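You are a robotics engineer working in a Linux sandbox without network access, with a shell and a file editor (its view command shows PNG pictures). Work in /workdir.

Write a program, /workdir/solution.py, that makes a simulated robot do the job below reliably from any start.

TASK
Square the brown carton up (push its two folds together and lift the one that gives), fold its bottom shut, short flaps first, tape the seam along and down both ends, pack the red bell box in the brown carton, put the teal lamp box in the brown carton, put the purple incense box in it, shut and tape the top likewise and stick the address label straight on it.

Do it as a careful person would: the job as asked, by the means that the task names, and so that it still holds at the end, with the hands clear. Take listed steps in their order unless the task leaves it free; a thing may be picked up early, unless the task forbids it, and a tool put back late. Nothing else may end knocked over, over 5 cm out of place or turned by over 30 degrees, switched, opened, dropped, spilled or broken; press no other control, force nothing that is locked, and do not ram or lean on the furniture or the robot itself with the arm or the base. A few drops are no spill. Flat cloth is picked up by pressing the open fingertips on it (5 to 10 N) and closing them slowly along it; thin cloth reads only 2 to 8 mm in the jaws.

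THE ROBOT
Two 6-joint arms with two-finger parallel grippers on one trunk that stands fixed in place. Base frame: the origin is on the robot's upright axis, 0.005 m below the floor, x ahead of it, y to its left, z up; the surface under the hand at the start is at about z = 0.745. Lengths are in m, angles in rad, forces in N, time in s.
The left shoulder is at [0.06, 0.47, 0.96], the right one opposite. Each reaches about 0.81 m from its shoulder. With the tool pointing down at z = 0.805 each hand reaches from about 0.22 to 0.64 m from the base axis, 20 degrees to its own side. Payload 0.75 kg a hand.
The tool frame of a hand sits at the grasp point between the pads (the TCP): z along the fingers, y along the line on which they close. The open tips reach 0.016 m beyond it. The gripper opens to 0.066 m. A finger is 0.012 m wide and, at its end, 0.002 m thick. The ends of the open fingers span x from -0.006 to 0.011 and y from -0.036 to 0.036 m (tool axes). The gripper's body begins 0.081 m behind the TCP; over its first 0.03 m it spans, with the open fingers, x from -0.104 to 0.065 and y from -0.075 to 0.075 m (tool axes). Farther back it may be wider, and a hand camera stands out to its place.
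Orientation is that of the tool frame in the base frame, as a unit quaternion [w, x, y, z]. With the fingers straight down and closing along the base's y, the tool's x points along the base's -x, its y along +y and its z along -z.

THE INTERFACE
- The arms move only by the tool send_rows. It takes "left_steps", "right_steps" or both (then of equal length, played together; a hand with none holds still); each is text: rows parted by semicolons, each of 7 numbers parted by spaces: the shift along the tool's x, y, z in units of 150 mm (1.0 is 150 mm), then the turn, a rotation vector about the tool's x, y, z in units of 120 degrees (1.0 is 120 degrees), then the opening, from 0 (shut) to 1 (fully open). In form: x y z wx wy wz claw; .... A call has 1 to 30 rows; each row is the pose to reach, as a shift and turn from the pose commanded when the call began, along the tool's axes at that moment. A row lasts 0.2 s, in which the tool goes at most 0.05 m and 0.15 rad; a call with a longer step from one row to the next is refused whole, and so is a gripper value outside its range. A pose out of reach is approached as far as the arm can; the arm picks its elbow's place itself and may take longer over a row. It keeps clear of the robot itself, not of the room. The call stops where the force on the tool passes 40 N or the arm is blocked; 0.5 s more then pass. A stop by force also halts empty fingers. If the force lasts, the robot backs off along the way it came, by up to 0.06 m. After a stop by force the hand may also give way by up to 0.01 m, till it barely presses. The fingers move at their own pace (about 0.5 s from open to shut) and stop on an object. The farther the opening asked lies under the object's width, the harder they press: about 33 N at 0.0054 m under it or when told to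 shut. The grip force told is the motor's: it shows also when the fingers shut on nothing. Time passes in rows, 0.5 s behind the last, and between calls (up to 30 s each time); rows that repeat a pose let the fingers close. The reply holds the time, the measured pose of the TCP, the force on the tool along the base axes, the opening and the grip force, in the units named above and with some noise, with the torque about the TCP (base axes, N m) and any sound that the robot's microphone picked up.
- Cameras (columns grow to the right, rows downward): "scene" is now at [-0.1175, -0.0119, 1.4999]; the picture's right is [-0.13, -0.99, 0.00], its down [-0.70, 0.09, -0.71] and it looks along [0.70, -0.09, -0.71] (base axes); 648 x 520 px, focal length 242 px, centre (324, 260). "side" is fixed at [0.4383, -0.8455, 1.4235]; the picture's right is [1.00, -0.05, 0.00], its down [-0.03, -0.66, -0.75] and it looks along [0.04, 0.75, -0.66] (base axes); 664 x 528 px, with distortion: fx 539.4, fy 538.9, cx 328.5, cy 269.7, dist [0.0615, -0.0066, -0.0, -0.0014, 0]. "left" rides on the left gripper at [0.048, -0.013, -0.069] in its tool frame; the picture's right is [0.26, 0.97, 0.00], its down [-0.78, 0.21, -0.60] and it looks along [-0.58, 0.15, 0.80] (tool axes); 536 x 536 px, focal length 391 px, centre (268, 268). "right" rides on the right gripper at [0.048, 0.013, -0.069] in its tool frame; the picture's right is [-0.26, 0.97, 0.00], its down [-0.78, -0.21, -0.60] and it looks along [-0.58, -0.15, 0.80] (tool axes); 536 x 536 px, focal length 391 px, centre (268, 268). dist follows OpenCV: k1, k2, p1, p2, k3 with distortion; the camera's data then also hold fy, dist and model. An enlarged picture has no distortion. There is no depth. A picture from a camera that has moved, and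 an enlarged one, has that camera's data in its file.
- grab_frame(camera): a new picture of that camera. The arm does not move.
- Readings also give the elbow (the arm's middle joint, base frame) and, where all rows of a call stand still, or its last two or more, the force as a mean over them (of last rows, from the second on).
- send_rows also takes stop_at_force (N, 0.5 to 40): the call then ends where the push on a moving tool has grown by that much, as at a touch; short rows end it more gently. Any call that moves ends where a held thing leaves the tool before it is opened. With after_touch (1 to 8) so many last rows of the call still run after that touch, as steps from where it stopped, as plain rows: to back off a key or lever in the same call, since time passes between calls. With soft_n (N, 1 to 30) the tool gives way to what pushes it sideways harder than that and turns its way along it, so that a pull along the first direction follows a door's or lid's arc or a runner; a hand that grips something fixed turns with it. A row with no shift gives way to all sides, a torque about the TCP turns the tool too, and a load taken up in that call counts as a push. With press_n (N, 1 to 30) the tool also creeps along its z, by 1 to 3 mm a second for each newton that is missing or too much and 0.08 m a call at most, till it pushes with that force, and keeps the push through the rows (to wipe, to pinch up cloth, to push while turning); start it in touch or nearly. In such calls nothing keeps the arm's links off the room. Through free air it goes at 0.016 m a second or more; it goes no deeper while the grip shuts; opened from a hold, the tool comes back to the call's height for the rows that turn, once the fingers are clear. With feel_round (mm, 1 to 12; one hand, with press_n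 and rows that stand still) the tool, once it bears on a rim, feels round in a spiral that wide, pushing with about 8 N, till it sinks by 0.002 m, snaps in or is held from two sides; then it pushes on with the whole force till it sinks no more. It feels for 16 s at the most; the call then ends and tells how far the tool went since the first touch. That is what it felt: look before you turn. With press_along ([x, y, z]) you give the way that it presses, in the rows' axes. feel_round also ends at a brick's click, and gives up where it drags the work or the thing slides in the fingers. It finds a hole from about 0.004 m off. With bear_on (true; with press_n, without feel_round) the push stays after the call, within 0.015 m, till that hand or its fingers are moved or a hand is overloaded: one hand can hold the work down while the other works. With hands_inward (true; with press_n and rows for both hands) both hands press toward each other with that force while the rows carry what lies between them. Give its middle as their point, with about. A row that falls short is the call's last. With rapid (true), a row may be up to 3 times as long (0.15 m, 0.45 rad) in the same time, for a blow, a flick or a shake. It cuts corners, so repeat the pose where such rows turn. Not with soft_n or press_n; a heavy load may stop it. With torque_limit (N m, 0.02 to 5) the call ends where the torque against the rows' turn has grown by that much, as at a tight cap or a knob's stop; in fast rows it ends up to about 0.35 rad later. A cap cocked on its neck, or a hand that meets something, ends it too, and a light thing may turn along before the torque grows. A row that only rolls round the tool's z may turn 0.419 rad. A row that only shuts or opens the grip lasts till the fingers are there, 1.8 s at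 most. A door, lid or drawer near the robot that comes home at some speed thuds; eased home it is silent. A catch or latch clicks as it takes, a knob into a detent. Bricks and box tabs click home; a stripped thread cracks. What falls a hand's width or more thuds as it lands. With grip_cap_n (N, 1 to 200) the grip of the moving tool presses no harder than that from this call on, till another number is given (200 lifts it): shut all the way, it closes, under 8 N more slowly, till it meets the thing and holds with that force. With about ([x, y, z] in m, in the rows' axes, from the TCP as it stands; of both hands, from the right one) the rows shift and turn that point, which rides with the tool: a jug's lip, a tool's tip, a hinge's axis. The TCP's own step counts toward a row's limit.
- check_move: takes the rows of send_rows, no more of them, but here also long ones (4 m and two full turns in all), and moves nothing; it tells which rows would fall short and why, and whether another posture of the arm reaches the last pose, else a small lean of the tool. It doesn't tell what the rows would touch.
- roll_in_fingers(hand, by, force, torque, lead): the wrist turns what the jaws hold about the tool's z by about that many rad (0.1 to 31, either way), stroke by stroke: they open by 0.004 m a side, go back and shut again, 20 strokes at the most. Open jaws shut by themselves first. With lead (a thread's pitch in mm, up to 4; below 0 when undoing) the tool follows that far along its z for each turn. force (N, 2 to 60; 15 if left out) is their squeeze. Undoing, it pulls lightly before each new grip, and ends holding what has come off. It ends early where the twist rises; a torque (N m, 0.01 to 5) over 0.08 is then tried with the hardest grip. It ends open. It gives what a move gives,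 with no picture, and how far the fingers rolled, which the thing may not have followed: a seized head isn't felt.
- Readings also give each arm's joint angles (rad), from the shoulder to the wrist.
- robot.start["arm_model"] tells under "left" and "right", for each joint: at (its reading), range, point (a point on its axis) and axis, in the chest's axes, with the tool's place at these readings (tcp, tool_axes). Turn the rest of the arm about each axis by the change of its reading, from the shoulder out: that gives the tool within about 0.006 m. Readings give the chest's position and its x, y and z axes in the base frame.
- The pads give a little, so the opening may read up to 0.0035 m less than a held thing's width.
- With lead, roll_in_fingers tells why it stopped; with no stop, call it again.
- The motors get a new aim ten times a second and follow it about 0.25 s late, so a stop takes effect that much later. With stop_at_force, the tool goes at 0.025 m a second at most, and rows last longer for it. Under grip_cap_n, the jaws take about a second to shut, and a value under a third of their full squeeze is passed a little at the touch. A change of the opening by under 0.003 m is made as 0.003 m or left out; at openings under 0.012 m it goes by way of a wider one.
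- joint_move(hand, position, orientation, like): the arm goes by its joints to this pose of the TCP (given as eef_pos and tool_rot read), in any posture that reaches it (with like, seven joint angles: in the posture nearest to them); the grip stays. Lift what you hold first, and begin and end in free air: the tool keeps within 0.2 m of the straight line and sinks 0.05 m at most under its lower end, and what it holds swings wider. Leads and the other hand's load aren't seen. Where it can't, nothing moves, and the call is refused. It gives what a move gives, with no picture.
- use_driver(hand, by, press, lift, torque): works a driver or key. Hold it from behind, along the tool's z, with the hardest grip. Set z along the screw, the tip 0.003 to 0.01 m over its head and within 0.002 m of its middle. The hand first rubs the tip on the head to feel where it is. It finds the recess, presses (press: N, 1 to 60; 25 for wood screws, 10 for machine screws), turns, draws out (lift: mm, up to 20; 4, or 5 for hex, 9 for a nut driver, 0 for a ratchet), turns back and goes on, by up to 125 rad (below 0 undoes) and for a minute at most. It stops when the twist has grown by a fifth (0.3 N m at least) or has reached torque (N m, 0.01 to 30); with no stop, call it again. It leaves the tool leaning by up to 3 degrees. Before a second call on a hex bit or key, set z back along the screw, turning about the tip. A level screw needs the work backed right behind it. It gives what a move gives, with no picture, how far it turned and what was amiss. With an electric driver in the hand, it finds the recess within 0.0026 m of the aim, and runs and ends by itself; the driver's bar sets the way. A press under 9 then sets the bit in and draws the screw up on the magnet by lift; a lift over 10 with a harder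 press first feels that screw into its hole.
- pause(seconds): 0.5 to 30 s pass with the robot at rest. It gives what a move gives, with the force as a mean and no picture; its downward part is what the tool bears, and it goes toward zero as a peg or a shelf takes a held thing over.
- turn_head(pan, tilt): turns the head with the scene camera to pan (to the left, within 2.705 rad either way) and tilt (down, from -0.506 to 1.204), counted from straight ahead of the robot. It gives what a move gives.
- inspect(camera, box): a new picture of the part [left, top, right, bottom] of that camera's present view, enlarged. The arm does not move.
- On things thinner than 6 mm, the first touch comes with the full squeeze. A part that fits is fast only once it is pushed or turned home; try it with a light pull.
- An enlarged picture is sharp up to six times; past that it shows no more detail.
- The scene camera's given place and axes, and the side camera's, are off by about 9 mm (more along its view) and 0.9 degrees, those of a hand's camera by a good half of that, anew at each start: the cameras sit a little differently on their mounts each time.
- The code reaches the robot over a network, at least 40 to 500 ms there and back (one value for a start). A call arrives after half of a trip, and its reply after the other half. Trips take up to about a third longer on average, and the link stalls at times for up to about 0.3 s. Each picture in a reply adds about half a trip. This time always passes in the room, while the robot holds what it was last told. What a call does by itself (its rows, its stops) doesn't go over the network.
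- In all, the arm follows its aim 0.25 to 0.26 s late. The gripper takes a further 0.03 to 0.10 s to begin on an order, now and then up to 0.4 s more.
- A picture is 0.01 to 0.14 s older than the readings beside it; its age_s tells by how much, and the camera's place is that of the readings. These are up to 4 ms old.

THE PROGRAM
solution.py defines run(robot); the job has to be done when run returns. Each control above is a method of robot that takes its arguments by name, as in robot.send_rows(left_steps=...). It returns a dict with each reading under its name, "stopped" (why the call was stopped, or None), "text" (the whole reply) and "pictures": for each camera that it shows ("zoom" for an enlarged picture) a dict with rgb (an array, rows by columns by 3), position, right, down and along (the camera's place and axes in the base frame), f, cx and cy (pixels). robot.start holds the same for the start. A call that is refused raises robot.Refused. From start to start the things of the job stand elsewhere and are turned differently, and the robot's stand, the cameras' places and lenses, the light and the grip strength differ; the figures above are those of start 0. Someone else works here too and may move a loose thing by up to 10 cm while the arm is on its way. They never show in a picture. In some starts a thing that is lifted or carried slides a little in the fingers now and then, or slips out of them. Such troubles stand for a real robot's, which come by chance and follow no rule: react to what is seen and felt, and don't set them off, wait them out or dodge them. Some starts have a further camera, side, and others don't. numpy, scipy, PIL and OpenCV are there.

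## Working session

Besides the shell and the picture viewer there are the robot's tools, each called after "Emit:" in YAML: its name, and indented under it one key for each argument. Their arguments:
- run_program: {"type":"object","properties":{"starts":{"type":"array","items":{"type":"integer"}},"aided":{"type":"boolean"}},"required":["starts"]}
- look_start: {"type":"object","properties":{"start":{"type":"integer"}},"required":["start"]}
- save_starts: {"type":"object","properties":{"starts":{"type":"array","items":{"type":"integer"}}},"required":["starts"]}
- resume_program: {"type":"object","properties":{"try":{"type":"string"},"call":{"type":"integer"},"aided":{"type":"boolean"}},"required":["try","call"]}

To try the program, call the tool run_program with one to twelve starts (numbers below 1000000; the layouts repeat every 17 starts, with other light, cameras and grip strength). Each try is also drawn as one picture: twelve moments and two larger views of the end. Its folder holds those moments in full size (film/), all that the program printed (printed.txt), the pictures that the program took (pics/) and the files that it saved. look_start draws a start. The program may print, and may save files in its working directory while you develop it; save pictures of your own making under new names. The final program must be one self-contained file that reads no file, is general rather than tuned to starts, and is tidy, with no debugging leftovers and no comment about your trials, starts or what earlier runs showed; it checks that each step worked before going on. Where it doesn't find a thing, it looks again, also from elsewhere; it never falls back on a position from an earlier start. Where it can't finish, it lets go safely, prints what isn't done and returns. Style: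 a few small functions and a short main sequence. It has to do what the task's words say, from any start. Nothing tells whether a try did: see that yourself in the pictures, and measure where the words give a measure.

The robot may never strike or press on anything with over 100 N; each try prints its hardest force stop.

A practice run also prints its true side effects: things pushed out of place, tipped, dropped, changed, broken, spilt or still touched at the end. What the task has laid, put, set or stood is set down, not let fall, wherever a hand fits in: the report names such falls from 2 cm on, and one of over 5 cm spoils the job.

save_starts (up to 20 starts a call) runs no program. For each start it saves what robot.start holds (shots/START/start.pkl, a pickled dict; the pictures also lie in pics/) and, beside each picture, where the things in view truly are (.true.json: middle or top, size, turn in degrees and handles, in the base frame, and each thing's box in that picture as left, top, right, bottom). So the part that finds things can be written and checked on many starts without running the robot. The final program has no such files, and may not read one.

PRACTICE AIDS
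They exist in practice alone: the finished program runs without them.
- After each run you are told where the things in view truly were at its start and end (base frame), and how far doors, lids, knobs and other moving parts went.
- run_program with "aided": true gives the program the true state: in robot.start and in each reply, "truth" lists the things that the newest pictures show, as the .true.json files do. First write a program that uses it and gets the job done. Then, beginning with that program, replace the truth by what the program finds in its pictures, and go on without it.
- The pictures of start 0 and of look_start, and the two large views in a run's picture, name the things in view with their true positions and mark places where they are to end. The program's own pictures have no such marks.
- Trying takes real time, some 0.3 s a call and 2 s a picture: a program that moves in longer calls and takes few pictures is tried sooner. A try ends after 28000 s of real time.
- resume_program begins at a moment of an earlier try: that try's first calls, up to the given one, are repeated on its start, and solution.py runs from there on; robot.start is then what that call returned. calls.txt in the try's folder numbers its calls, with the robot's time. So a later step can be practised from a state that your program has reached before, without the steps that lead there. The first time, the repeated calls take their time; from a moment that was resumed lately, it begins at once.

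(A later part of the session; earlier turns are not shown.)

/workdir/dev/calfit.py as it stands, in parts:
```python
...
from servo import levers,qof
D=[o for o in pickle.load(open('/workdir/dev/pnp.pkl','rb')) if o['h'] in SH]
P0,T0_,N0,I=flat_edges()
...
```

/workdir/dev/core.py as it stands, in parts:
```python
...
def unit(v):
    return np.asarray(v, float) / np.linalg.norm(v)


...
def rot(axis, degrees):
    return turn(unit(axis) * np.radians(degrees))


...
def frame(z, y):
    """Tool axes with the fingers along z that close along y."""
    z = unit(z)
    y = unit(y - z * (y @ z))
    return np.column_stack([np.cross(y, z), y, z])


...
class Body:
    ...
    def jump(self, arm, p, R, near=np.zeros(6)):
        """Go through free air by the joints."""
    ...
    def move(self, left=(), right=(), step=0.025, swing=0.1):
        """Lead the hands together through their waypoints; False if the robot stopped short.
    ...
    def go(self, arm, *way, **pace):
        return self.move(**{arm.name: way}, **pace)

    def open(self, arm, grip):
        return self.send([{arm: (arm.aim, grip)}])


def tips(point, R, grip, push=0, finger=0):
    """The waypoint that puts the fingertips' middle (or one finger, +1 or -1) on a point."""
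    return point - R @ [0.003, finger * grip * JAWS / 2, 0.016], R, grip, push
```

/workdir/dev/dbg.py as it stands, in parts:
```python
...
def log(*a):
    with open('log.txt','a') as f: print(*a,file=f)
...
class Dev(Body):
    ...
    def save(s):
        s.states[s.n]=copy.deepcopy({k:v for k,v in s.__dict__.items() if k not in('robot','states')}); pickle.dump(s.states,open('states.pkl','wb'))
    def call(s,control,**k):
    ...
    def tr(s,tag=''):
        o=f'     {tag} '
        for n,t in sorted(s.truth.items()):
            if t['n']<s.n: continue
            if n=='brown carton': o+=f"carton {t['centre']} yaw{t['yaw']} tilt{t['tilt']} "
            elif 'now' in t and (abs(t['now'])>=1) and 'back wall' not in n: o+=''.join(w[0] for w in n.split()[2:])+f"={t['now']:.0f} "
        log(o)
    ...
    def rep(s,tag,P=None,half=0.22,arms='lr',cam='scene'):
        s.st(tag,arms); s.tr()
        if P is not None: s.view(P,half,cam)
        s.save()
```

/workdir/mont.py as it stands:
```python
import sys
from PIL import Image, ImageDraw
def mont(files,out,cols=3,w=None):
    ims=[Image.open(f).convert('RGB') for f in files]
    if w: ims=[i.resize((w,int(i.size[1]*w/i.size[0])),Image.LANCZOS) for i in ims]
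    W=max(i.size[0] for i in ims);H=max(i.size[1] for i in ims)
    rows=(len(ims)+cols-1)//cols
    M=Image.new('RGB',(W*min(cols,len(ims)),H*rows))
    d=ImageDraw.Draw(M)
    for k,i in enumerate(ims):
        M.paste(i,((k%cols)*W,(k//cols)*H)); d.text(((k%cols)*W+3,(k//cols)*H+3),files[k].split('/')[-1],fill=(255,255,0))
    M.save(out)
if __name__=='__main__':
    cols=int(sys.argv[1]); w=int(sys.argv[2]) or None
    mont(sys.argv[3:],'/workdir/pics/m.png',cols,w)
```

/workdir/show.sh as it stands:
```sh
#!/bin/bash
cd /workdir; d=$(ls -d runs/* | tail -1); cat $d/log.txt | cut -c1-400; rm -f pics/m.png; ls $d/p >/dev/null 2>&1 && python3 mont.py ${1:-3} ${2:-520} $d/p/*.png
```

```bash
cd /workdir; ./show.sh 3 480
```

```text
[61] 8 | r [ 0.305 -0.13   1.022] e[-1  1 10] a1.3 F[-10 -10  10] w0.0 r0.53
      carton [0.442, -0.042, 0.881] yaw-178.0 tilt90 rbf=7 rw=75 
[62] 16 | r [ 0.316 -0.132  1.02 ] e[-2  1 11] a1.1 F[-11 -10   8] w0.0 r0.53
      carton [0.442, -0.041, 0.881] yaw-178.0 tilt90 bbf=-1 rbf=14 rw=75 
[63] 30 | r [ 0.335 -0.137  1.013] e[-1  0 11] a1.3 F[-11 -10   8] w0.0 r0.54
      carton [0.442, -0.042, 0.881] yaw-178.0 tilt90 bbf=-6 lw=75 rbf=29 rw=75 
[64] 50 | r [ 0.354 -0.142  0.984] e[-1  0  0] a0.4 F[2 2 7] w0.0 r0.53
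      carton [0.481, -0.064, 0.881] yaw176.0 tilt90 bbf=-2 ftf=1 rbf=30 rw=83 
[66] 70 | r [ 0.363 -0.145  0.965] e[-2 -1  2] a0.2 F[12 12  3] w0.0 r0.51
      carton [0.503, -0.068, 0.881] yaw178.0 tilt90 bbf=-2 ftf=1 rbf=24 rw=83 
[67] 90 | r [ 0.364 -0.146  0.94 ] e[-2  0  1] a0.2 F[ 9 11  1] w0.0 r0.48
      carton [0.508, -0.068, 0.881] yaw179.0 tilt90 bbf=-2 ftf=1 rbf=21 rw=83 
[69] free | r [ 0.293 -0.13   1.055] e[ 0 -1  0] a0.4 F[ 1  0 -7] w0.0 r0.51
      carton [0.508, -0.068, 0.881] yaw179.0 tilt90 bbf=-2 ftf=1 rbf=18 rw=83 
```

View /workdir/pics/m.png

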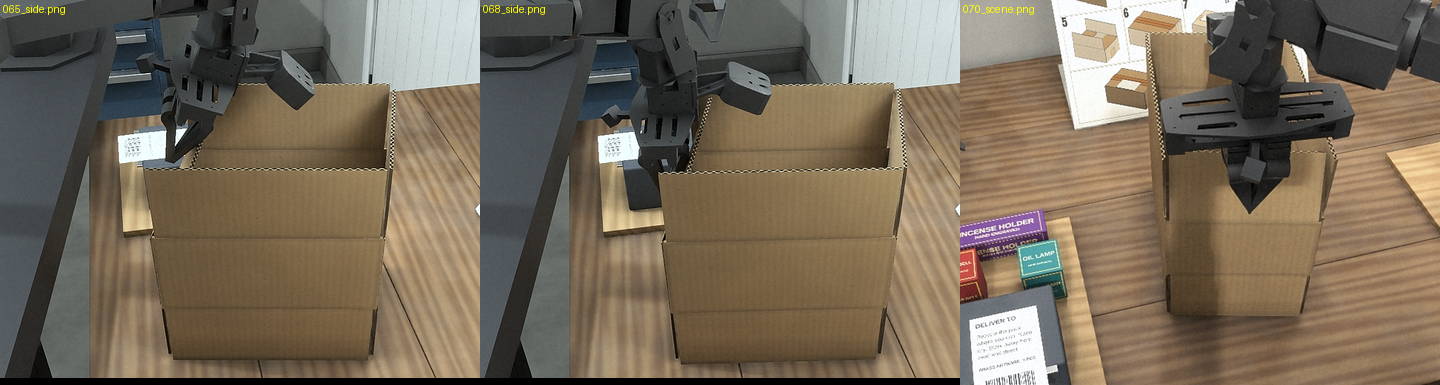

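```bash
cd /workdir
cat > solution.py <<'E'
import sys; sys.path.insert(0,'/workdir/dev')
from dbg import *
def run(robot):
    b=Dev(robot,('026_start0',55)); l,r=b.left,b.right
    V=np.array([0.40,-0.15,0.93])
    R=rot(Z,-4)@r.goal[1]; G=np.array([0.46,-0.11,0.745+0.183])
    b.go(r,tips(G+0.01*Z,R,0)); b.go(r,tips(G,R,0),step=0.006)
    b.open(r,0.3); b.go(r,tips(G+0.05*Z-0.04*Y,R,0.3),tips(G+0.115*Z-0.07*Y,rot(X,15)@R,0.3),step=0.012); b.rep('free',V,arms='r')
    T=b.truth
    H={a:np.array(T[f'brown carton {a.name} bottom flap']['pivot']) for a in (l,r)}
    n={a:unit(np.cross(T[f'brown carton {a.name} bottom flap']['axis'],Z)) for a in (l,r)}; log(H.values(),n.values())
    def way(arm,a,rad,pitch,off=0.004):
        c,s=np.cos(np.radians(a)),np.sin(np.radians(a)); m=n[arm]; side=np.cross(Z,m)
        R=rot(side,pitch)@frame(m,side)
        return tips(H[arm]+rad*(c*Z+s*m)+off*(s*Z-c*m),R,0)
    def both(*k,**kk): b.move(left=[way(l,*x) for x in k],right=[way(r,*x) for x in k],**kk)
    b.jump(l,*way(l,0,0.13,40,0.03)[:2])
    both((0,0.13,40,0.03),(0,0.068,40,0.02)); b.rep('ready',V)
    for k in ((20,.068,45),(45,.066,50),(70,.062,55),(92,.055,60)):
        both(k,step=0.006); b.rep(f'{k}',V if k[0] in(45,92) else None)
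    both((70,.062,55),(45,.066,50),(10,0.08,45),step=0.008); b.rep('free',V)
E
```

```text
(no output)
```

Emit:
resume_program:
  try: "026_start0"
  call: 55
  aided: true

```text
start 0: the program ran to its end; ended at 122 s after 16 calls; force stops 0; side effects: carton right bottom is still touched; carton front bottom is still touched; picture: runs/030_start0/film.png
truly, at the start (base frame, m): brown carton middle [0.411, -0.132, 0.747], turned -82.0 degrees; red bell box middle [0.431, 0.189, 0.794], turned -82.0 degrees; brown carton inside top [0.367, -0.138, 0.833], turned -82.0 degrees; teal lamp box middle [0.445, 0.09, 0.787], turned -82.0 degrees; purple incense box middle [0.522, 0.151, 0.775], turned -82.0 degrees; address label middle [0.3, 0.12, 0.832], turned -82.0 degrees; label feeder middle [0.325, 0.124, 0.794], turned -82.0 degrees; order board middle [0.394, 0.133, 0.751], turned -82.0 degrees; brown carton back bottom flap middle [0.342, -0.313, 0.756], turned to 0.0 degrees (shut 90.0, open 0.0); brown carton front bottom flap middle [0.318, -0.145, 0.747], turned to 0.0 degrees (shut 90.0, open 0.0); brown carton back wall middle [0.435, -0.3, 0.756], turned to 178.0 degrees (shut 90.0, open 0.0); brown carton left bottom flap middle [0.317, -0.11, 0.753], turned to 0.0 degrees (shut 90.0, open 0.0); brown carton left wall middle [0.406, -0.097, 0.753], turned to 2.0 degrees (shut 90.0, open 0.0); brown carton right bottom flap middle [0.351, -0.348, 0.75], turned to -0.0 degrees (shut 90.0, open 0.0); brown carton right wall middle [0.44, -0.335, 0.75], turned to 2.0 degrees (shut 90.0, open 0.0); brown carton left top flap middle [0.495, -0.085, 0.753], turned to 0.0 degrees (shut 90.0, open 0.0)
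truly, at the end (base frame, m): brown carton middle [0.295, -0.182, 0.882], turned -39.0 degrees; red bell box middle [0.431, 0.189, 0.794], turned -82.0 degrees; brown carton inside top [0.35, -0.115, 0.926], turned -39.0 degrees; teal lamp box middle [0.445, 0.09, 0.787], turned -82.0 degrees; purple incense box middle [0.522, 0.151, 0.775], turned -82.0 degrees; address label middle [0.3, 0.12, 0.832], turned -82.0 degrees; brown carton right bottom flap middle [0.471, -0.235, 0.972], turned to 1.1 degrees (shut 90.0, open 0.0); brown carton left bottom flap middle [0.285, -0.081, 0.971], turned to 1.3 degrees (shut 90.0, open 0.0); brown carton front bottom flap middle [0.294, -0.182, 0.975], turned to -0.8 degrees (shut 90.0, open 0.0); brown carton back bottom flap middle [0.462, -0.134, 0.976], turned to -0.8 degrees (shut 90.0, open 0.0); brown carton right wall middle [0.471, -0.237, 0.882], turned to 54.2 degrees (shut 90.0, open 0.0); brown carton left wall middle [0.285, -0.081, 0.881], turned to 54.2 degrees (shut 90.0, open 0.0); brown carton back wall middle [0.461, -0.135, 0.882], turned to 125.8 degrees (shut 90.0, open 0.0); brown carton right top flap middle [0.471, -0.237, 0.792], turned to -0.0 degrees (shut 90.0, open 0.0); brown carton left top flap middle [0.285, -0.081, 0.791], turned to 0.0 degrees (shut 90.0, open 0.0); brown carton front top flap middle [0.295, -0.182, 0.788], turned to 0.0 degrees (shut 90.0, open 0.0)
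truly, parts that move: brown carton back bottom flap turns from 90 (shut) to 0 (open) degrees: 0 at the start, -1.1 to 0.5 on the way, -0.8 at the end; brown carton front bottom flap turns from 90 (shut) to 0 (open) degrees: 0 at the start, -1 to 0.2 on the way, -0.8 at the end; brown carton back wall turns from 90 (shut) to 0 (open) degrees: 178 at the start, 103.4 to 178 on the way, 125.8 at the end; brown carton left bottom flap turns from 90 (shut) to 0 (open) degrees: 0 at the start, 0 to 4 on the way, 1.3 at the end; brown carton left wall turns from 90 (shut) to 0 (open) degrees: 2 at the start, 2 to 76.6 on the way, 54.2 at the end; brown carton right bottom flap turns from 90 (shut) to 0 (open) degrees: -0 at the start, -0 to 4.1 on the way, 1.1 at the end; brown carton right wall turns from 90 (shut) to 0 (open) degrees: 2 at the start, 2 to 76.6 on the way, 54.2 at the end; brown carton left top flap turns from 90 (shut) to 0 (open) degrees: 0 at the start, 0 to 0 on the way, 0 at the end
```

```bash
cd /workdir; ./show.sh 3 480
```

```text
[59] free | r [ 0.459 -0.182  1.059] e[-1 -1 -1] a0.3 F[16 11  7] w20.0 r0.55
      carton [0.294, -0.125, 0.881] yaw-87.0 tilt90 lw=75 rw=75 
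dict_values([array([ 0.374, -0.021,  0.928]), array([ 0.385, -0.264,  0.928])]) dict_values([array([-0.2095, -0.9778,  0.    ]), array([ 0.2095,  0.9778, -0.    ])])
[62] ready | l [0.381 0.01  1.009] e[0 1 0] a0.2 F[ 3 -1  5] w0.0 r0.50 | r [ 0.374 -0.293  1.009] e[-4  1  0] a0.3 F[1 0 6] w0.0 r0.33
      carton [0.294, -0.125, 0.881] yaw-87.0 tilt90 lw=75 rw=75 
[64] (20, 0.068, 45) | l [ 0.374 -0.029  1.007] e[2 2 0] a0.2 F[-11  14  -4] w0.0 r0.53 | r [ 0.386 -0.256  1.006] e[-1 -2 -1] a0.2 F[-10  -5  -1] w0.0 r0.36
      carton [0.295, -0.132, 0.881] yaw-64.0 tilt90 lbf=4 lw=57 rbf=4 rw=57 
[65] (45, 0.066, 50) | l [ 0.367 -0.055  0.992] e[1 1 0] a0.4 F[-12  16  -4] w0.0 r0.55 | r [ 0.391 -0.231  0.991] e[-1 -2 -1] a0.2 F[-9 -6 -1] w0.0 r0.37
      carton [0.293, -0.138, 0.881] yaw-43.0 tilt90 bbf=-1 fbf=-1 lbf=3 lw=38 rbf=3 rw=38 
[67] (70, 0.062, 55) | l [ 0.364 -0.069  0.969] e[0 1 2] a0.3 F[-10  15   0] w0.0 r0.56 | r [ 0.395 -0.215  0.967] e[ 0  0 -1] a0.0 F[-9 -6 -1] w0.0 r0.38
      carton [0.294, -0.139, 0.881] yaw-32.0 tilt90 fbf=-1 lbf=2 lw=30 rbf=2 rw=30 
[68] (92, 0.055, 60) | l [ 0.362 -0.069  0.946] e[-1  1  1] a0.3 F[-13  19  -2] w0.0 r0.57 | r [ 0.396 -0.215  0.946] e[0 0 1] a0.6 F[-10  -7   2] w0.0 r0.38
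      carton [0.296, -0.147, 0.881] yaw-30.0 tilt90 fbf=-1 lbf=2 lw=32 rbf=1 rw=32 
[70] free | l [ 0.373 -0.021  1.021] e[-1  1  0] a0.4 F[ 14 -15   0] w0.0 r0.53 | r [ 0.384 -0.263  1.02 ] e[-1  0 -1] a0.1 F[12  4  0] w0.0 r0.36
      carton [0.295, -0.182, 0.882] yaw-39.0 tilt90 lbf=1 lw=54 rbf=1 rw=54 
```

View /workdir/pics/m.png

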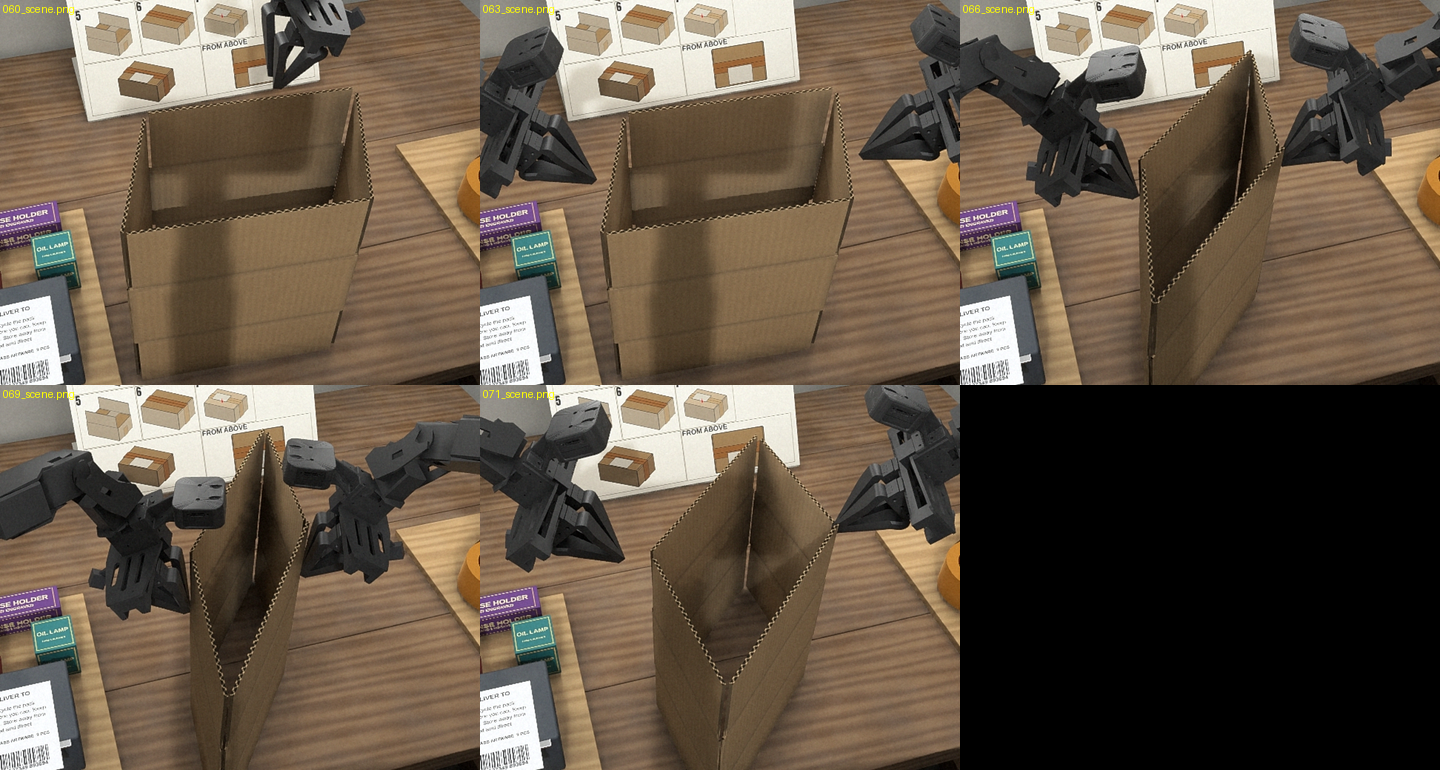

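```bash
cd /workdir
tail -8 runs/017_start0/log.txt | cut -c1-260
cat > solution.py <<'E'
import sys; sys.path.insert(0,'/workdir/dev')
from dbg import *
def run(robot):
    b=Dev(robot,('030_start0',59)); l,r=b.left,b.right
    V=np.array([0.40,-0.15,0.93])
    u=rot(Z,-87)@X; v=np.cross(Z,u); F=np.array([0.294,-0.125,0.928])
    RL=rot(v,48)@frame(u,v); G=F-0.035*u+0.06*Z
    b.jump(l,*tips(G+0.07*Z-0.03*u,RL,0.5)[:2])
    b.go(l,tips(G+0.05*Z-0.02*u,RL,0.5),tips(G,RL,0.5),step=0.01); b.open(l,0); b.rep('hold',V)
    H=F+0.122*u+0.08*v
    def way(a,rad,pitch,off=0.006,sh=0):
        c,s=np.cos(np.radians(a)),np.sin(np.radians(a)); m=-u
        return tips(H+sh*v+rad*(c*Z+s*m)+off*(s*Z-c*m),rot(-v,pitch)@frame(m,-v),0)
    b.go(r,way(0,0.13,70,0.04,-.03),way(0,0.068,70,0.04,-.03))
    for k in ((20,.068,75,.006,-.03),(45,.066,80,.006,-.02),(70,.06,85,.004,-.01),(92,.05,90,.002)):
        b.go(r,way(*k),step=0.006); b.rep(f'{k}',V if k[0] in(45,92) else None)
    b.go(r,way(70,.055,90),way(45,.06,90),way(10,0.07,80),step=0.008); b.rep('free',V)
    b.call('pause',seconds=10); b.rep('wait')
E
```

```text
[35]  | l [ 0.423 -0.083  0.781] e[13. 11. -3.] a[0.4 0.2 1.5] F[-3.  4.  4.] w65.1 | r [ 0.466 -0.495  0.936] e[0. 0. 0.] a[0. 0. 0.] F[-2. -3.  3.] w65.9
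[35] 50 carton [0.447, -0.339, 0.747] yaw-84.0 tilt0 bbf=0 bw=109 lbf=-0 lw=71 rbf=-0 rw=71 ltf=-0 btf=0 rtf=1 
[36]  | l [ 0.423 -0.083  0.781] e[13. 11. -3.] a[0.4 0.3 1.5] F[-3.  3.  3.] w65.1 | r [ 0.469 -0.516  0.88 ] e[-1.  5.  6.] a[ 0.1 -0.6  0.4] F[-10.   3.   3.] w65.9
[36] 40 carton [0.436, -0.283, 0.747] yaw-82.0 tilt0 bbf=0 bw=141 lbf=-0 lw=39 rbf=-0 rw=39 ltf=-0 btf=0 rtf=1 
[37]  | l [ 0.423 -0.083  0.781] e[13. 11. -3.] a[0.4 0.3 1.5] F[-2.  4.  3.] w65.1 | r [ 0.471 -0.531  0.855] e[-1.  6.  5.] a[ 0.  -0.5  0.4] F[-11.   5.   2.] w65.9
[37] 30 carton [0.435, -0.281, 0.747] yaw-82.0 tilt0 bbf=0 bw=140 lbf=-0 lw=40 rbf=-0 rw=40 ltf=-0 btf=0 rtf=1 
[38]  carton [0.435, -0.281, 0.747] yaw-82.0 tilt0 bbf=0 bw=140 lbf=-0 lw=40 rbf=-0 rw=40 ltf=-0 btf=0 rtf=1 
[39]  carton [0.435, -0.281, 0.747] yaw-82.0 tilt0 bbf=0 bw=140 lbf=-0 lw=40 rbf=-0 rw=40 ltf=-0 btf=0 rtf=1 
```

Emit:
resume_program:
  try: "030_start0"
  call: 59
  aided: true

```text
start 0: the program ran to its end; ended at 137 s after 14 calls; force stops 0; side effects: carton right bottom is still touched; carton front bottom is still touched; picture: runs/031_start0/film.png
truly, at the start (base frame, m): brown carton middle [0.411, -0.132, 0.747], turned -82.0 degrees; red bell box middle [0.431, 0.189, 0.794], turned -82.0 degrees; brown carton inside top [0.367, -0.138, 0.833], turned -82.0 degrees; teal lamp box middle [0.445, 0.09, 0.787], turned -82.0 degrees; purple incense box middle [0.522, 0.151, 0.775], turned -82.0 degrees; address label middle [0.3, 0.12, 0.832], turned -82.0 degrees; label feeder middle [0.325, 0.124, 0.794], turned -82.0 degrees; order board middle [0.394, 0.133, 0.751], turned -82.0 degrees; brown carton back bottom flap middle [0.342, -0.313, 0.756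], turned to 0.0 degrees (shut 90.0, open 0.0); brown carton front bottom flap middle [0.318, -0.145, 0.747], turned to 0.0 degrees (shut 90.0, open 0.0); brown carton back wall middle [0.435, -0.3, 0.756], turned to 178.0 degrees (shut 90.0, open 0.0); brown carton left bottom flap middle [0.317, -0.11, 0.753], turned to 0.0 degrees (shut 90.0, open 0.0); brown carton left wall middle [0.406, -0.097, 0.753], turned to 2.0 degrees (shut 90.0, open 0.0); brown carton right bottom flap middle [0.351, -0.348, 0.75], turned to -0.0 degrees (shut 90.0, open 0.0); brown carton right wall middle [0.44, -0.335, 0.75], turned to 2.0 degrees (shut 90.0, open 0.0); brown carton left top flap middle [0.495, -0.085, 0.753], turned to 0.0 degrees (shut 90.0, open 0.0)
truly, at the end (base frame, m): brown carton middle [0.295, -0.125, 0.881], turned -87.0 degrees; red bell box middle [0.431, 0.189, 0.794], turned -82.0 degrees; brown carton inside top [0.382, -0.121, 0.926], turned -87.0 degrees; teal lamp box middle [0.445, 0.09, 0.787], turned -82.0 degrees; purple incense box middle [0.522, 0.152, 0.775], turned -82.0 degrees; address label middle [0.3, 0.12, 0.832], turned -82.0 degrees; brown carton right bottom flap middle [0.387, -0.236, 0.97], turned to 11.3 degrees (shut 90.0, open 0.0); brown carton front bottom flap middle [0.294, -0.125, 0.975], turned to -0.7 degrees (shut 90.0, open 0.0); brown carton left bottom flap middle [0.376, -0.002, 0.971], turned to 0.0 degrees (shut 90.0, open 0.0); brown carton right wall middle [0.388, -0.245, 0.881], turned to 88.3 degrees (shut 90.0, open 0.0); brown carton back bottom flap middle [0.468, -0.122, 0.975], turned to 0.5 degrees (shut 90.0, open 0.0); brown carton left wall middle [0.376, -0.002, 0.881], turned to 88.3 degrees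 (shut 90.0, open 0.0); brown carton back wall middle [0.469, -0.122, 0.881], turned to 91.7 degrees (shut 90.0, open 0.0); brown carton front top flap middle [0.295, -0.125, 0.787], turned to 0.6 degrees (shut 90.0, open 0.0); brown carton right top flap middle [0.387, -0.245, 0.791], turned to -0.0 degrees (shut 90.0, open 0.0); brown carton left top flap middle [0.376, -0.003, 0.791], turned to 1.5 degrees (shut 90.0, open 0.0)
truly, parts that move: brown carton back bottom flap turns from 90 (shut) to 0 (open) degrees: 0 at the start, -0.5 to 0.5 on the way, 0.5 at the end; brown carton front bottom flap turns from 90 (shut) to 0 (open) degrees: 0 at the start, -4.8 to 0.4 on the way, -0.7 at the end; brown carton back wall turns from 90 (shut) to 0 (open) degrees: 178 at the start, 76 to 178 on the way, 91.7 at the end; brown carton left bottom flap turns from 90 (shut) to 0 (open) degrees: 0 at the start, 0 to 0 on the way, 0 at the end; brown carton left wall turns from 90 (shut) to 0 (open) degrees: 2 at the start, 2 to 104 on the way, 88.3 at the end; brown carton right bottom flap turns from 90 (shut) to 0 (open) degrees: -0 at the start, -0 to 26.4 on the way, 11.3 at the end; brown carton right wall turns from 90 (shut) to 0 (open) degrees: 2 at the start, 2 to 104 on the way, 88.3 at the end; brown carton left top flap turns from 90 (shut) to 0 (open) degrees: 0 at the start, 0 to 4.5 on the way, 1.5 at the end
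```

```bash
cd /workdir; ./show.sh 4 400
```

```text
[62] hold | l [ 0.292 -0.081  0.999] e[ 0  1 -3] a0.2 F[-4  6  1] w2.2 r0.51 | r [ 0.459 -0.183  1.058] e[-1 -1 -1] a0.3 F[16 11  6] w20.0 r0.55
      carton [0.296, -0.125, 0.881] yaw-87.0 tilt90 lw=75 rw=75 
[65] (20, 0.068, 75, 0.006, -0.03) | l [ 0.292 -0.081  0.999] e[ 0  1 -3] a0.3 F[-3  7  2] w2.2 r0.51 | r [ 0.352 -0.231  1.01 ] e[ 2 -4  0] a0.4 F[-8 -8 -5] w0.0 r0.43
      carton [0.296, -0.125, 0.881] yaw-87.0 tilt90 lw=101 rbf=8 rw=101 
[66] (45, 0.066, 80, 0.006, -0.02) | l [ 0.291 -0.08   0.999] e[ 0  1 -3] a0.5 F[-4  8  5] w2.2 r0.51 | r [ 0.367 -0.216  0.997] e[  9 -15   1] a1.9 F[ -6 -20   0] w0.0 r0.44
      carton [0.297, -0.125, 0.881] yaw-87.0 tilt90 fbf=-2 ltf=4 lw=104 rbf=16 rw=104 
[68] (70, 0.06, 85, 0.004, -0.01) | l [ 0.29  -0.08   0.999] e[-1  1 -3] a0.9 F[-4 10  7] w2.6 r0.51 | r [ 0.383 -0.212  0.977] e[ 16 -25   9] a3.5 F[ -6 -30   9] w0.0 r0.46
      carton [0.298, -0.125, 0.881] yaw-87.0 tilt90 fbf=-4 ltf=4 lw=104 rbf=22 rw=104 
[69] (92, 0.05, 90, 0.002) | l [ 0.289 -0.081  0.999] e[-2  0 -3] a1.1 F[-5 11  6] w3.0 r0.51 | r [ 0.393 -0.212  0.963] e[ 16 -23  19] a3.2 F[ -8 -30  18] w0.0 r0.46
      carton [0.298, -0.125, 0.881] yaw-87.0 tilt90 btf=1 fbf=-5 lw=104 rbf=26 rw=104 
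[71] free | l [ 0.29  -0.081  0.999] e[-2  1 -3] a0.5 F[-2  5  3] w2.2 r0.51 | r [ 0.38  -0.237  1.014] e[0 0 0] a0.3 F[12  8  3] w0.0 r0.45
      carton [0.295, -0.125, 0.881] yaw-87.0 tilt90 ltf=2 lw=89 rbf=11 rw=89 
[73] wait | l [ 0.29  -0.081  0.999] e[-1  1 -3] a0.5 F[-2  5  3] w2.2 r0.51 | r [ 0.38  -0.237  1.014] e[0 0 0] a0.3 F[12  8  2] w0.0 r0.45
      carton [0.295, -0.125, 0.881] yaw-87.0 tilt90 ltf=2 lw=88 rbf=11 rw=88 
```

View /workdir/pics/m.png

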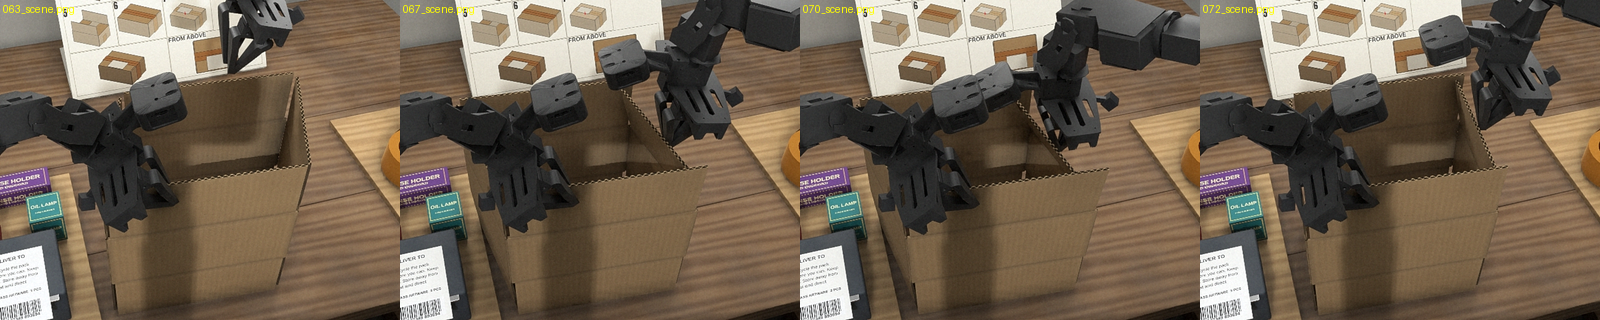

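```bash
cd /workdir
cat > solution.py <<'E'
import sys; sys.path.insert(0,'/workdir/dev')
from dbg import *
def run(robot):
    b=Dev(robot,('031_start0',73)); l,r=b.left,b.right
    V=np.array([0.38,-0.13,0.93])
    u=rot(Z,-87.5)@X; v=np.cross(Z,u)
    H={l:np.array([0.376,-0.002,0.928]),r:np.array([0.388,-0.245,0.928])}; n={l:u,r:-u}
    def way(arm,a,rad,pitch,off=0.004):
        c,s=np.cos(np.radians(a)),np.sin(np.radians(a)); m=n[arm]; side=np.cross(Z,m)
        return tips(H[arm]+rad*(c*Z+s*m)+off*(s*Z-c*m),rot(side,pitch)@frame(m,side),1)
    def both(*k,**kk): b.move(left=[way(l,*x) for x in k],right=[way(r,*x) for x in k],**kk)
    b.open(l,0.4); b.go(l,(l.goal[0]+0.06*Z-0.02*u,l.goal[1]),step=0.01)
    both((0,0.13,40,0.03),(0,0.068,40,0.02)); b.rep('ready',V)
    for k in ((10,.068,40),(20,.068,45),(45,.066,50),(70,.062,55),(92,.055,60)):
        both(k,step=0.006); b.rep(f'{k}',V if k[0] in(45,92) else None)
    both((70,.062,55),(45,.066,50),(10,0.08,45),step=0.008); b.rep('free',V)
    b.call('pause',seconds=10); b.tr('wait'); b.save()
E
```

```text
(no output)
```

Emit:
resume_program:
  try: "031_start0"
  call: 73
  aided: true

```text
start 0: the program ran to its end; ended at 166 s after 14 calls; force stops 0; side effects: none; picture: runs/032_start0/film.png
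truly, at the start (base frame, m): brown carton middle [0.411, -0.132, 0.747], turned -82.0 degrees; red bell box middle [0.431, 0.189, 0.794], turned -82.0 degrees; brown carton inside top [0.367, -0.138, 0.833], turned -82.0 degrees; teal lamp box middle [0.445, 0.09, 0.787], turned -82.0 degrees; purple incense box middle [0.522, 0.151, 0.775], turned -82.0 degrees; address label middle [0.3, 0.12, 0.832], turned -82.0 degrees; label feeder middle [0.325, 0.124, 0.794], turned -82.0 degrees; order board middle [0.394, 0.133, 0.751], turned -82.0 degrees; brown carton back bottom flap middle [0.342, -0.313, 0.756], turned to 0.0 degrees (shut 90.0, open 0.0); brown carton front bottom flap middle [0.318, -0.145, 0.747], turned to 0.0 degrees (shut 90.0, open 0.0); brown carton back wall middle [0.435, -0.3, 0.756], turned to 178.0 degrees (shut 90.0, open 0.0); brown carton left bottom flap middle [0.317, -0.11, 0.753], turned to 0.0 degrees (shut 90.0, open 0.0); brown carton left wall middle [0.406, -0.097, 0.753], turned to 2.0 degrees (shut 90.0, open 0.0); brown carton right bottom flap middle [0.351, -0.348, 0.75], turned to -0.0 degrees (shut 90.0, open 0.0); brown carton right wall middle [0.44, -0.335, 0.75], turned to 2.0 degrees (shut 90.0, open 0.0); brown carton left top flap middle [0.495, -0.085, 0.753], turned to 0.0 degrees (shut 90.0, open 0.0)
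truly, at the end (base frame, m): brown carton middle [0.283, -0.136, 0.881], turned -83.0 degrees; red bell box middle [0.431, 0.189, 0.794], turned -82.0 degrees; brown carton inside top [0.369, -0.127, 0.926], turned -83.0 degrees; teal lamp box middle [0.445, 0.09, 0.787], turned -82.0 degrees; purple incense box middle [0.522, 0.152, 0.775], turned -82.0 degrees; address label middle [0.3, 0.12, 0.832], turned -82.0 degrees; brown carton right bottom flap middle [0.382, -0.224, 0.96], turned to 41.7 degrees (shut 90.0, open 0.0); brown carton left bottom flap middle [0.357, -0.038, 0.961], turned to 39.8 degrees (shut 90.0, open 0.0); brown carton left wall middle [0.356, -0.011, 0.881], turned to 86.5 degrees (shut 90.0, open 0.0); brown carton right wall middle [0.384, -0.253, 0.881], turned to 86.5 degrees (shut 90.0, open 0.0); brown carton back bottom flap middle [0.457, -0.127, 0.975], turned to -1.5 degrees (shut 90.0, open 0.0); brown carton front bottom flap middle [0.282, -0.137, 0.975], turned to -1.5 degrees (shut 90.0, open 0.0); brown carton back wall middle [0.456, -0.127, 0.881], turned to 93.5 degrees (shut 90.0, open 0.0); brown carton left top flap middle [0.356, -0.012, 0.791], turned to 1.4 degrees (shut 90.0, open 0.0); brown carton right top flap middle [0.383, -0.253, 0.791], turned to -0.0 degrees (shut 90.0, open 0.0); label feeder middle [0.325, 0.124, 0.794], turned -82.0 degrees
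truly, parts that move: brown carton back bottom flap turns from 90 (shut) to 0 (open) degrees: 0 at the start, -6.5 to 0.5 on the way, -1.5 at the end; brown carton front bottom flap turns from 90 (shut) to 0 (open) degrees: 0 at the start, -4.8 to 0.4 on the way, -1.5 at the end; brown carton back wall turns from 90 (shut) to 0 (open) degrees: 178 at the start, 76 to 178 on the way, 93.5 at the end; brown carton left bottom flap turns from 90 (shut) to 0 (open) degrees: 0 at the start, 0 to 78.7 on the way, 39.8 at the end; brown carton left wall turns from 90 (shut) to 0 (open) degrees: 2 at the start, 2 to 104 on the way, 86.5 at the end; brown carton right bottom flap turns from 90 (shut) to 0 (open) degrees: -0 at the start, -0 to 82.3 on the way, 41.7 at the end; brown carton right wall turns from 90 (shut) to 0 (open) degrees: 2 at the start, 2 to 104 on the way, 86.5 at the end; brown carton left top flap turns from 90 (shut) to 0 (open) degrees: 0 at the start, 0 to 4.5 on the way, 1.4 at the end
```

```bash
cd /workdir; ./show.sh 4 400
```

```text
[76] ready | l [0.374 0.03  1.009] e[0 2 1] a0.3 F[ 3 -1  5] w65.9 r0.46 | r [ 0.387 -0.276  1.008] e[-2 -1  0] a0.2 F[ 2 -1  5] w65.9 r0.38
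      carton [0.295, -0.125, 0.881] yaw-87.0 tilt90 ltf=2 lw=88 rbf=11 rw=88 
[78] (10, 0.068, 40) | l [0.376 0.002 1.008] e[0 1 0] a0.2 F[-9 12 -1] w65.9 r0.48 | r [ 0.388 -0.248  1.008] e[0 0 0] a0.4 F[-9 -6 -1] w65.9 r0.38
      carton [0.291, -0.134, 0.881] yaw-85.0 tilt90 lbf=4 ltf=2 lw=87 rbf=15 rw=87 
[79] (20, 0.068, 45) | l [ 0.379 -0.01   1.007] e[2 2 0] a0.3 F[-10  15  -3] w65.9 r0.50 | r [ 0.389 -0.237  1.008] e[ 2 -2  1] a0.6 F[-6 -6  0] w65.9 r0.39
      carton [0.287, -0.136, 0.881] yaw-82.0 tilt90 lbf=12 ltf=2 lw=85 rbf=23 rw=85 
[80] (45, 0.066, 50) | l [ 0.381 -0.035  0.996] e[4 2 4] a0.5 F[-10  16  -1] w65.9 r0.53 | r [ 0.389 -0.213  0.993] e[ 2 -4  2] a0.6 F[-10  -8   2] w65.9 r0.40
      carton [0.286, -0.136, 0.881] yaw-82.0 tilt90 bbf=-2 fbf=-1 lbf=35 ltf=2 lw=85 rbf=45 rw=85 
[82] (70, 0.062, 55) | l [ 0.383 -0.052  0.981] e[ 4  1 13] a1.6 F[-8 15  4] w65.9 r0.54 | r [ 0.388 -0.197  0.975] e[ 2 -2  7] a0.9 F[ -9 -10   8] w65.9 r0.41
      carton [0.286, -0.136, 0.881] yaw-82.0 tilt90 bbf=-6 fbf=-4 lbf=55 ltf=2 lw=85 rbf=65 rw=85 
[83] (92, 0.055, 60) | l [ 0.382 -0.053  0.96 ] e[ 4 -2 14] a2.0 F[-9 16  5] w65.9 r0.55 | r [ 0.385 -0.19   0.956] e[-1  5 11] a1.8 F[-8 -4 10] w65.9 r0.41
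      carton [0.286, -0.136, 0.881] yaw-82.0 tilt90 bbf=-3 btf=1 fbf=-2 lbf=79 ltf=1 lw=88 rbf=82 rw=88 
[85] free | l [ 0.376 -0.004  1.019] e[ 0 -1 -2] a0.2 F[ 11 -13   1] w65.9 r0.50 | r [ 0.388 -0.244  1.021] e[0 0 0] a0.3 F[11  5  0] w65.9 r0.40
      carton [0.283, -0.136, 0.881] yaw-83.0 tilt90 bbf=-2 fbf=-2 lbf=40 ltf=1 lw=86 rbf=42 rw=86 
     wait carton [0.283, -0.136, 0.881] yaw-83.0 tilt90 bbf=-2 fbf=-2 lbf=40 ltf=1 lw=86 rbf=42 rw=86 
```

View /workdir/pics/m.png

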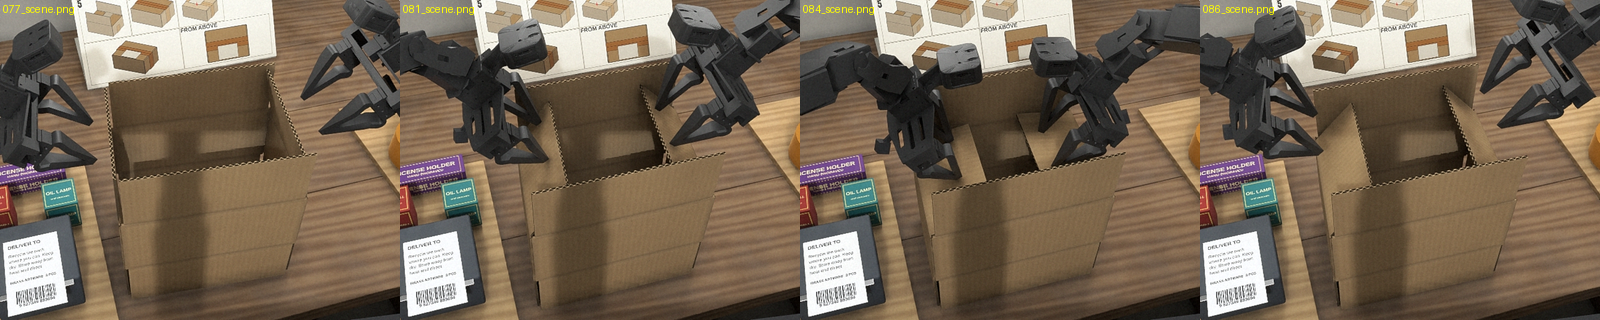

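```bash
cd /workdir
cat > solution.py <<'E'
import sys; sys.path.insert(0,'/workdir/dev')
from dbg import *
def run(robot):
    b=Dev(robot,('032_start0',85)); l,r=b.left,b.right
    V=np.array([0.38,-0.13,0.93])
    u=rot(Z,-83.5)@X; v=np.cross(Z,u)
    H={l:np.array([0.356,-0.011,0.928]),r:np.array([0.384,-0.253,0.928])}; n={l:u,r:-u}
    def way(arm,a,rad,pitch,N=0,off=0.004):
        c,s=np.cos(np.radians(a)),np.sin(np.radians(a)); m=n[arm]; side=np.cross(Z,m)
        return tips(H[arm]+rad*(c*Z+s*m)+off*(s*Z-c*m),rot(side,pitch)@frame(m,side),0.7,-N*(s*Z-c*m))
    def both(*k,**kk): b.move(left=[way(l,*x) for x in k],right=[way(r,*x) for x in k],**kk)
    for i in range(4):
        both((45,.064,55),(70,.058,62,3),(100,.05,68,6),step=0.008); b.rep('down')
        if i==1: b.call('pause',seconds=15)
        both((70,.058,62),(35,.064,55),step=0.008); b.tr('free')
    b.rep('end',V)
E
```

```text
(no output)
```

Emit:
resume_program:
  try: "032_start0"
  call: 85
  aided: true

```text
start 0: the program ran to its end; ended at 193 s after 10 calls; force stops 0; side effects: none; picture: runs/033_start0/film.png
truly, at the start (base frame, m): brown carton middle [0.411, -0.132, 0.747], turned -82.0 degrees; red bell box middle [0.431, 0.189, 0.794], turned -82.0 degrees; brown carton inside top [0.367, -0.138, 0.833], turned -82.0 degrees; teal lamp box middle [0.445, 0.09, 0.787], turned -82.0 degrees; purple incense box middle [0.522, 0.151, 0.775], turned -82.0 degrees; address label middle [0.3, 0.12, 0.832], turned -82.0 degrees; label feeder middle [0.325, 0.124, 0.794], turned -82.0 degrees; order board middle [0.394, 0.133, 0.751], turned -82.0 degrees; brown carton back bottom flap middle [0.342, -0.313, 0.756], turned to 0.0 degrees (shut 90.0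, open 0.0); brown carton front bottom flap middle [0.318, -0.145, 0.747], turned to 0.0 degrees (shut 90.0, open 0.0); brown carton back wall middle [0.435, -0.3, 0.756], turned to 178.0 degrees (shut 90.0, open 0.0); brown carton left bottom flap middle [0.317, -0.11, 0.753], turned to 0.0 degrees (shut 90.0, open 0.0); brown carton left wall middle [0.406, -0.097, 0.753], turned to 2.0 degrees (shut 90.0, open 0.0); brown carton right bottom flap middle [0.351, -0.348, 0.75], turned to -0.0 degrees (shut 90.0, open 0.0); brown carton right wall middle [0.44, -0.335, 0.75], turned to 2.0 degrees (shut 90.0, open 0.0); brown carton left top flap middle [0.495, -0.085, 0.753], turned to 0.0 degrees (shut 90.0, open 0.0)
truly, at the end (base frame, m): brown carton middle [0.283, -0.138, 0.881], turned -83.0 degrees; red bell box middle [0.431, 0.189, 0.794], turned -82.0 degrees; brown carton inside top [0.37, -0.127, 0.926], turned -83.0 degrees; teal lamp box middle [0.445, 0.09, 0.787], turned -82.0 degrees; purple incense box middle [0.522, 0.152, 0.775], turned -82.0 degrees; address label middle [0.3, 0.12, 0.832], turned -82.0 degrees; brown carton right bottom flap middle [0.381, -0.213, 0.946], turned to 65.0 degrees (shut 90.0, open 0.0); brown carton left bottom flap middle [0.359, -0.05, 0.944], turned to 68.9 degrees (shut 90.0, open 0.0); brown carton right wall middle [0.384, -0.252, 0.881], turned to 87.7 degrees (shut 90.0, open 0.0); brown carton left wall middle [0.356, -0.01, 0.881], turned to 87.7 degrees (shut 90.0, open 0.0); brown carton front bottom flap middle [0.282, -0.138, 0.975], turned to -1.5 degrees (shut 90.0, open 0.0); brown carton back bottom flap middle [0.458, -0.124, 0.975], turned to -1.5 degrees (shut 90.0, open 0.0); brown carton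 back wall middle [0.457, -0.124, 0.881], turned to 92.3 degrees (shut 90.0, open 0.0); brown carton left top flap middle [0.356, -0.011, 0.791], turned to 1.4 degrees (shut 90.0, open 0.0); brown carton right top flap middle [0.384, -0.252, 0.791], turned to -0.0 degrees (shut 90.0, open 0.0); brown carton front top flap middle [0.284, -0.137, 0.787], turned to 0.9 degrees (shut 90.0, open 0.0)
truly, parts that move: brown carton back bottom flap turns from 90 (shut) to 0 (open) degrees: 0 at the start, -6.5 to 0.5 on the way, -1.5 at the end; brown carton front bottom flap turns from 90 (shut) to 0 (open) degrees: 0 at the start, -3.7 to 0 on the way, -1.5 at the end; brown carton back wall turns from 90 (shut) to 0 (open) degrees: 178 at the start, 91.7 to 178 on the way, 92.3 at the end; brown carton left bottom flap turns from 90 (shut) to 0 (open) degrees: 0 at the start, 0 to 116.4 on the way, 68.9 at the end; brown carton left wall turns from 90 (shut) to 0 (open) degrees: 2 at the start, 2 to 88.3 on the way, 87.7 at the end; brown carton right bottom flap turns from 90 (shut) to 0 (open) degrees: -0 at the start, -0 to 109.9 on the way, 65 at the end; brown carton right wall turns from 90 (shut) to 0 (open) degrees: 2 at the start, 2 to 88.3 on the way, 87.7 at the end; brown carton left top flap turns from 90 (shut) to 0 (open) degrees: 0 at the start, 0 to 1.5 on the way, 1.4 at the end
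```

```bash
cd /workdir; ./show.sh 4 400
```

```text
[86] down | l [ 0.361 -0.058  0.93 ] e[ 0  0 -9] a0.7 F[-6  8  3] w45.9 r0.56 | r [ 0.377 -0.206  0.935] e[-2  1 -4] a0.8 F[1 3 5] w45.9 r0.41
      carton [0.282, -0.139, 0.881] yaw-84.0 tilt90 bbf=-2 fbf=-2 ftf=2 lbf=115 ltf=1 lw=88 rbf=107 rw=88 
     free carton [0.283, -0.139, 0.881] yaw-83.0 tilt90 bbf=-2 fbf=-2 ftf=1 lbf=60 ltf=1 lw=88 rbf=54 rw=88 
[88] down | l [ 0.359 -0.056  0.932] e[-2  2 -7] a1.1 F[-11  17   1] w45.9 r0.56 | r [ 0.376 -0.207  0.936] e[-3  0 -3] a0.5 F[3 2 9] w45.9 r0.41
      carton [0.282, -0.139, 0.881] yaw-84.0 tilt90 bbf=-2 fbf=-2 ftf=2 lbf=114 ltf=1 lw=88 rbf=106 rw=88 
     free carton [0.283, -0.138, 0.881] yaw-83.0 tilt90 bbf=-2 fbf=-2 ftf=1 lbf=68 ltf=1 lw=88 rbf=64 rw=88 
[91] down | l [ 0.36  -0.055  0.929] e[ -2   2 -10] a1.2 F[-11  16   0] w45.9 r0.56 | r [ 0.376 -0.207  0.935] e[-2 -1 -4] a0.6 F[3 3 8] w45.9 r0.41
      carton [0.282, -0.138, 0.881] yaw-83.0 tilt90 bbf=-2 fbf=-2 ftf=2 lbf=116 ltf=1 lw=88 rbf=108 rw=88 
     free carton [0.283, -0.138, 0.881] yaw-83.0 tilt90 bbf=-2 fbf=-2 ftf=1 lbf=69 ltf=1 lw=88 rbf=64 rw=88 
[93] down | l [ 0.361 -0.057  0.929] e[ -1   1 -10] a1.1 F[-11  16  -1] w45.9 r0.56 | r [ 0.376 -0.207  0.934] e[-3  0 -6] a1.0 F[2 1 8] w45.9 r0.41
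      carton [0.282, -0.138, 0.881] yaw-83.0 tilt90 bbf=-2 fbf=-2 ftf=2 lbf=116 ltf=1 lw=88 rbf=110 rw=88 
     free carton [0.283, -0.138, 0.881] yaw-83.0 tilt90 bbf=-2 fbf=-2 lbf=69 ltf=1 lw=88 rbf=65 rw=88 
[94] end | l [ 0.359 -0.037  0.998] e[0 1 0] a0.2 F[ 12 -17   3] w45.9 r0.53 | r [ 0.381 -0.228  0.997] e[ 0 -1  0] a0.3 F[12  6 -2] w45.9 r0.41
      carton [0.283, -0.138, 0.881] yaw-83.0 tilt90 bbf=-2 fbf=-2 lbf=69 ltf=1 lw=88 rbf=65 rw=88 
```

```bash
cd /workdir
cat > solution.py <<'E'
import sys; sys.path.insert(0,'/workdir/dev')
from dbg import *
def run(robot):
    b=Dev(robot,('033_start0',94)); l,r=b.left,b.right
    V=np.array([0.38,-0.13,0.93])
    u=rot(Z,-83.2)@X; v=np.cross(Z,u)
    H={l:np.array([0.283,-0.138,0.932]),r:np.array([0.457,-0.118,0.932])}; n={l:v,r:-v}; f={l:unit(u+0.35*v),r:unit(-u)}
    def way(arm,a,rad,N=0,off=0.005):
        c,s=np.cos(np.radians(a)),np.sin(np.radians(a)); m=n[arm]; side=np.cross(Z,f[arm])
        return tips(H[arm]-0.015*f[arm]+rad*(c*Z+s*m)+off*(s*Z-c*m),rot(side,45)@frame(f[arm],side),0,-N*(s*Z-c*m))
    def both(*k,**kk): b.move(left=[way(l,*x) for x in k],right=[way(r,*x) for x in k],**kk)
    b.move(left=[(l.goal[0]+0.08*Z,l.goal[1],0)],right=[(r.goal[0]+0.08*Z,r.goal[1],0)])
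    both((0,0.13,0,0.04),(0,0.068,0,0.035)); b.rep('ready',V)
    for k in ((5,.068),(15,.068),(30,.066),(50,.064),(70,.062),(90,.06,2)):
        both(k,step=0.005); b.rep(f'{k}',V if k[0] in(30,90) else None)
E
```

```text
(no output)
```

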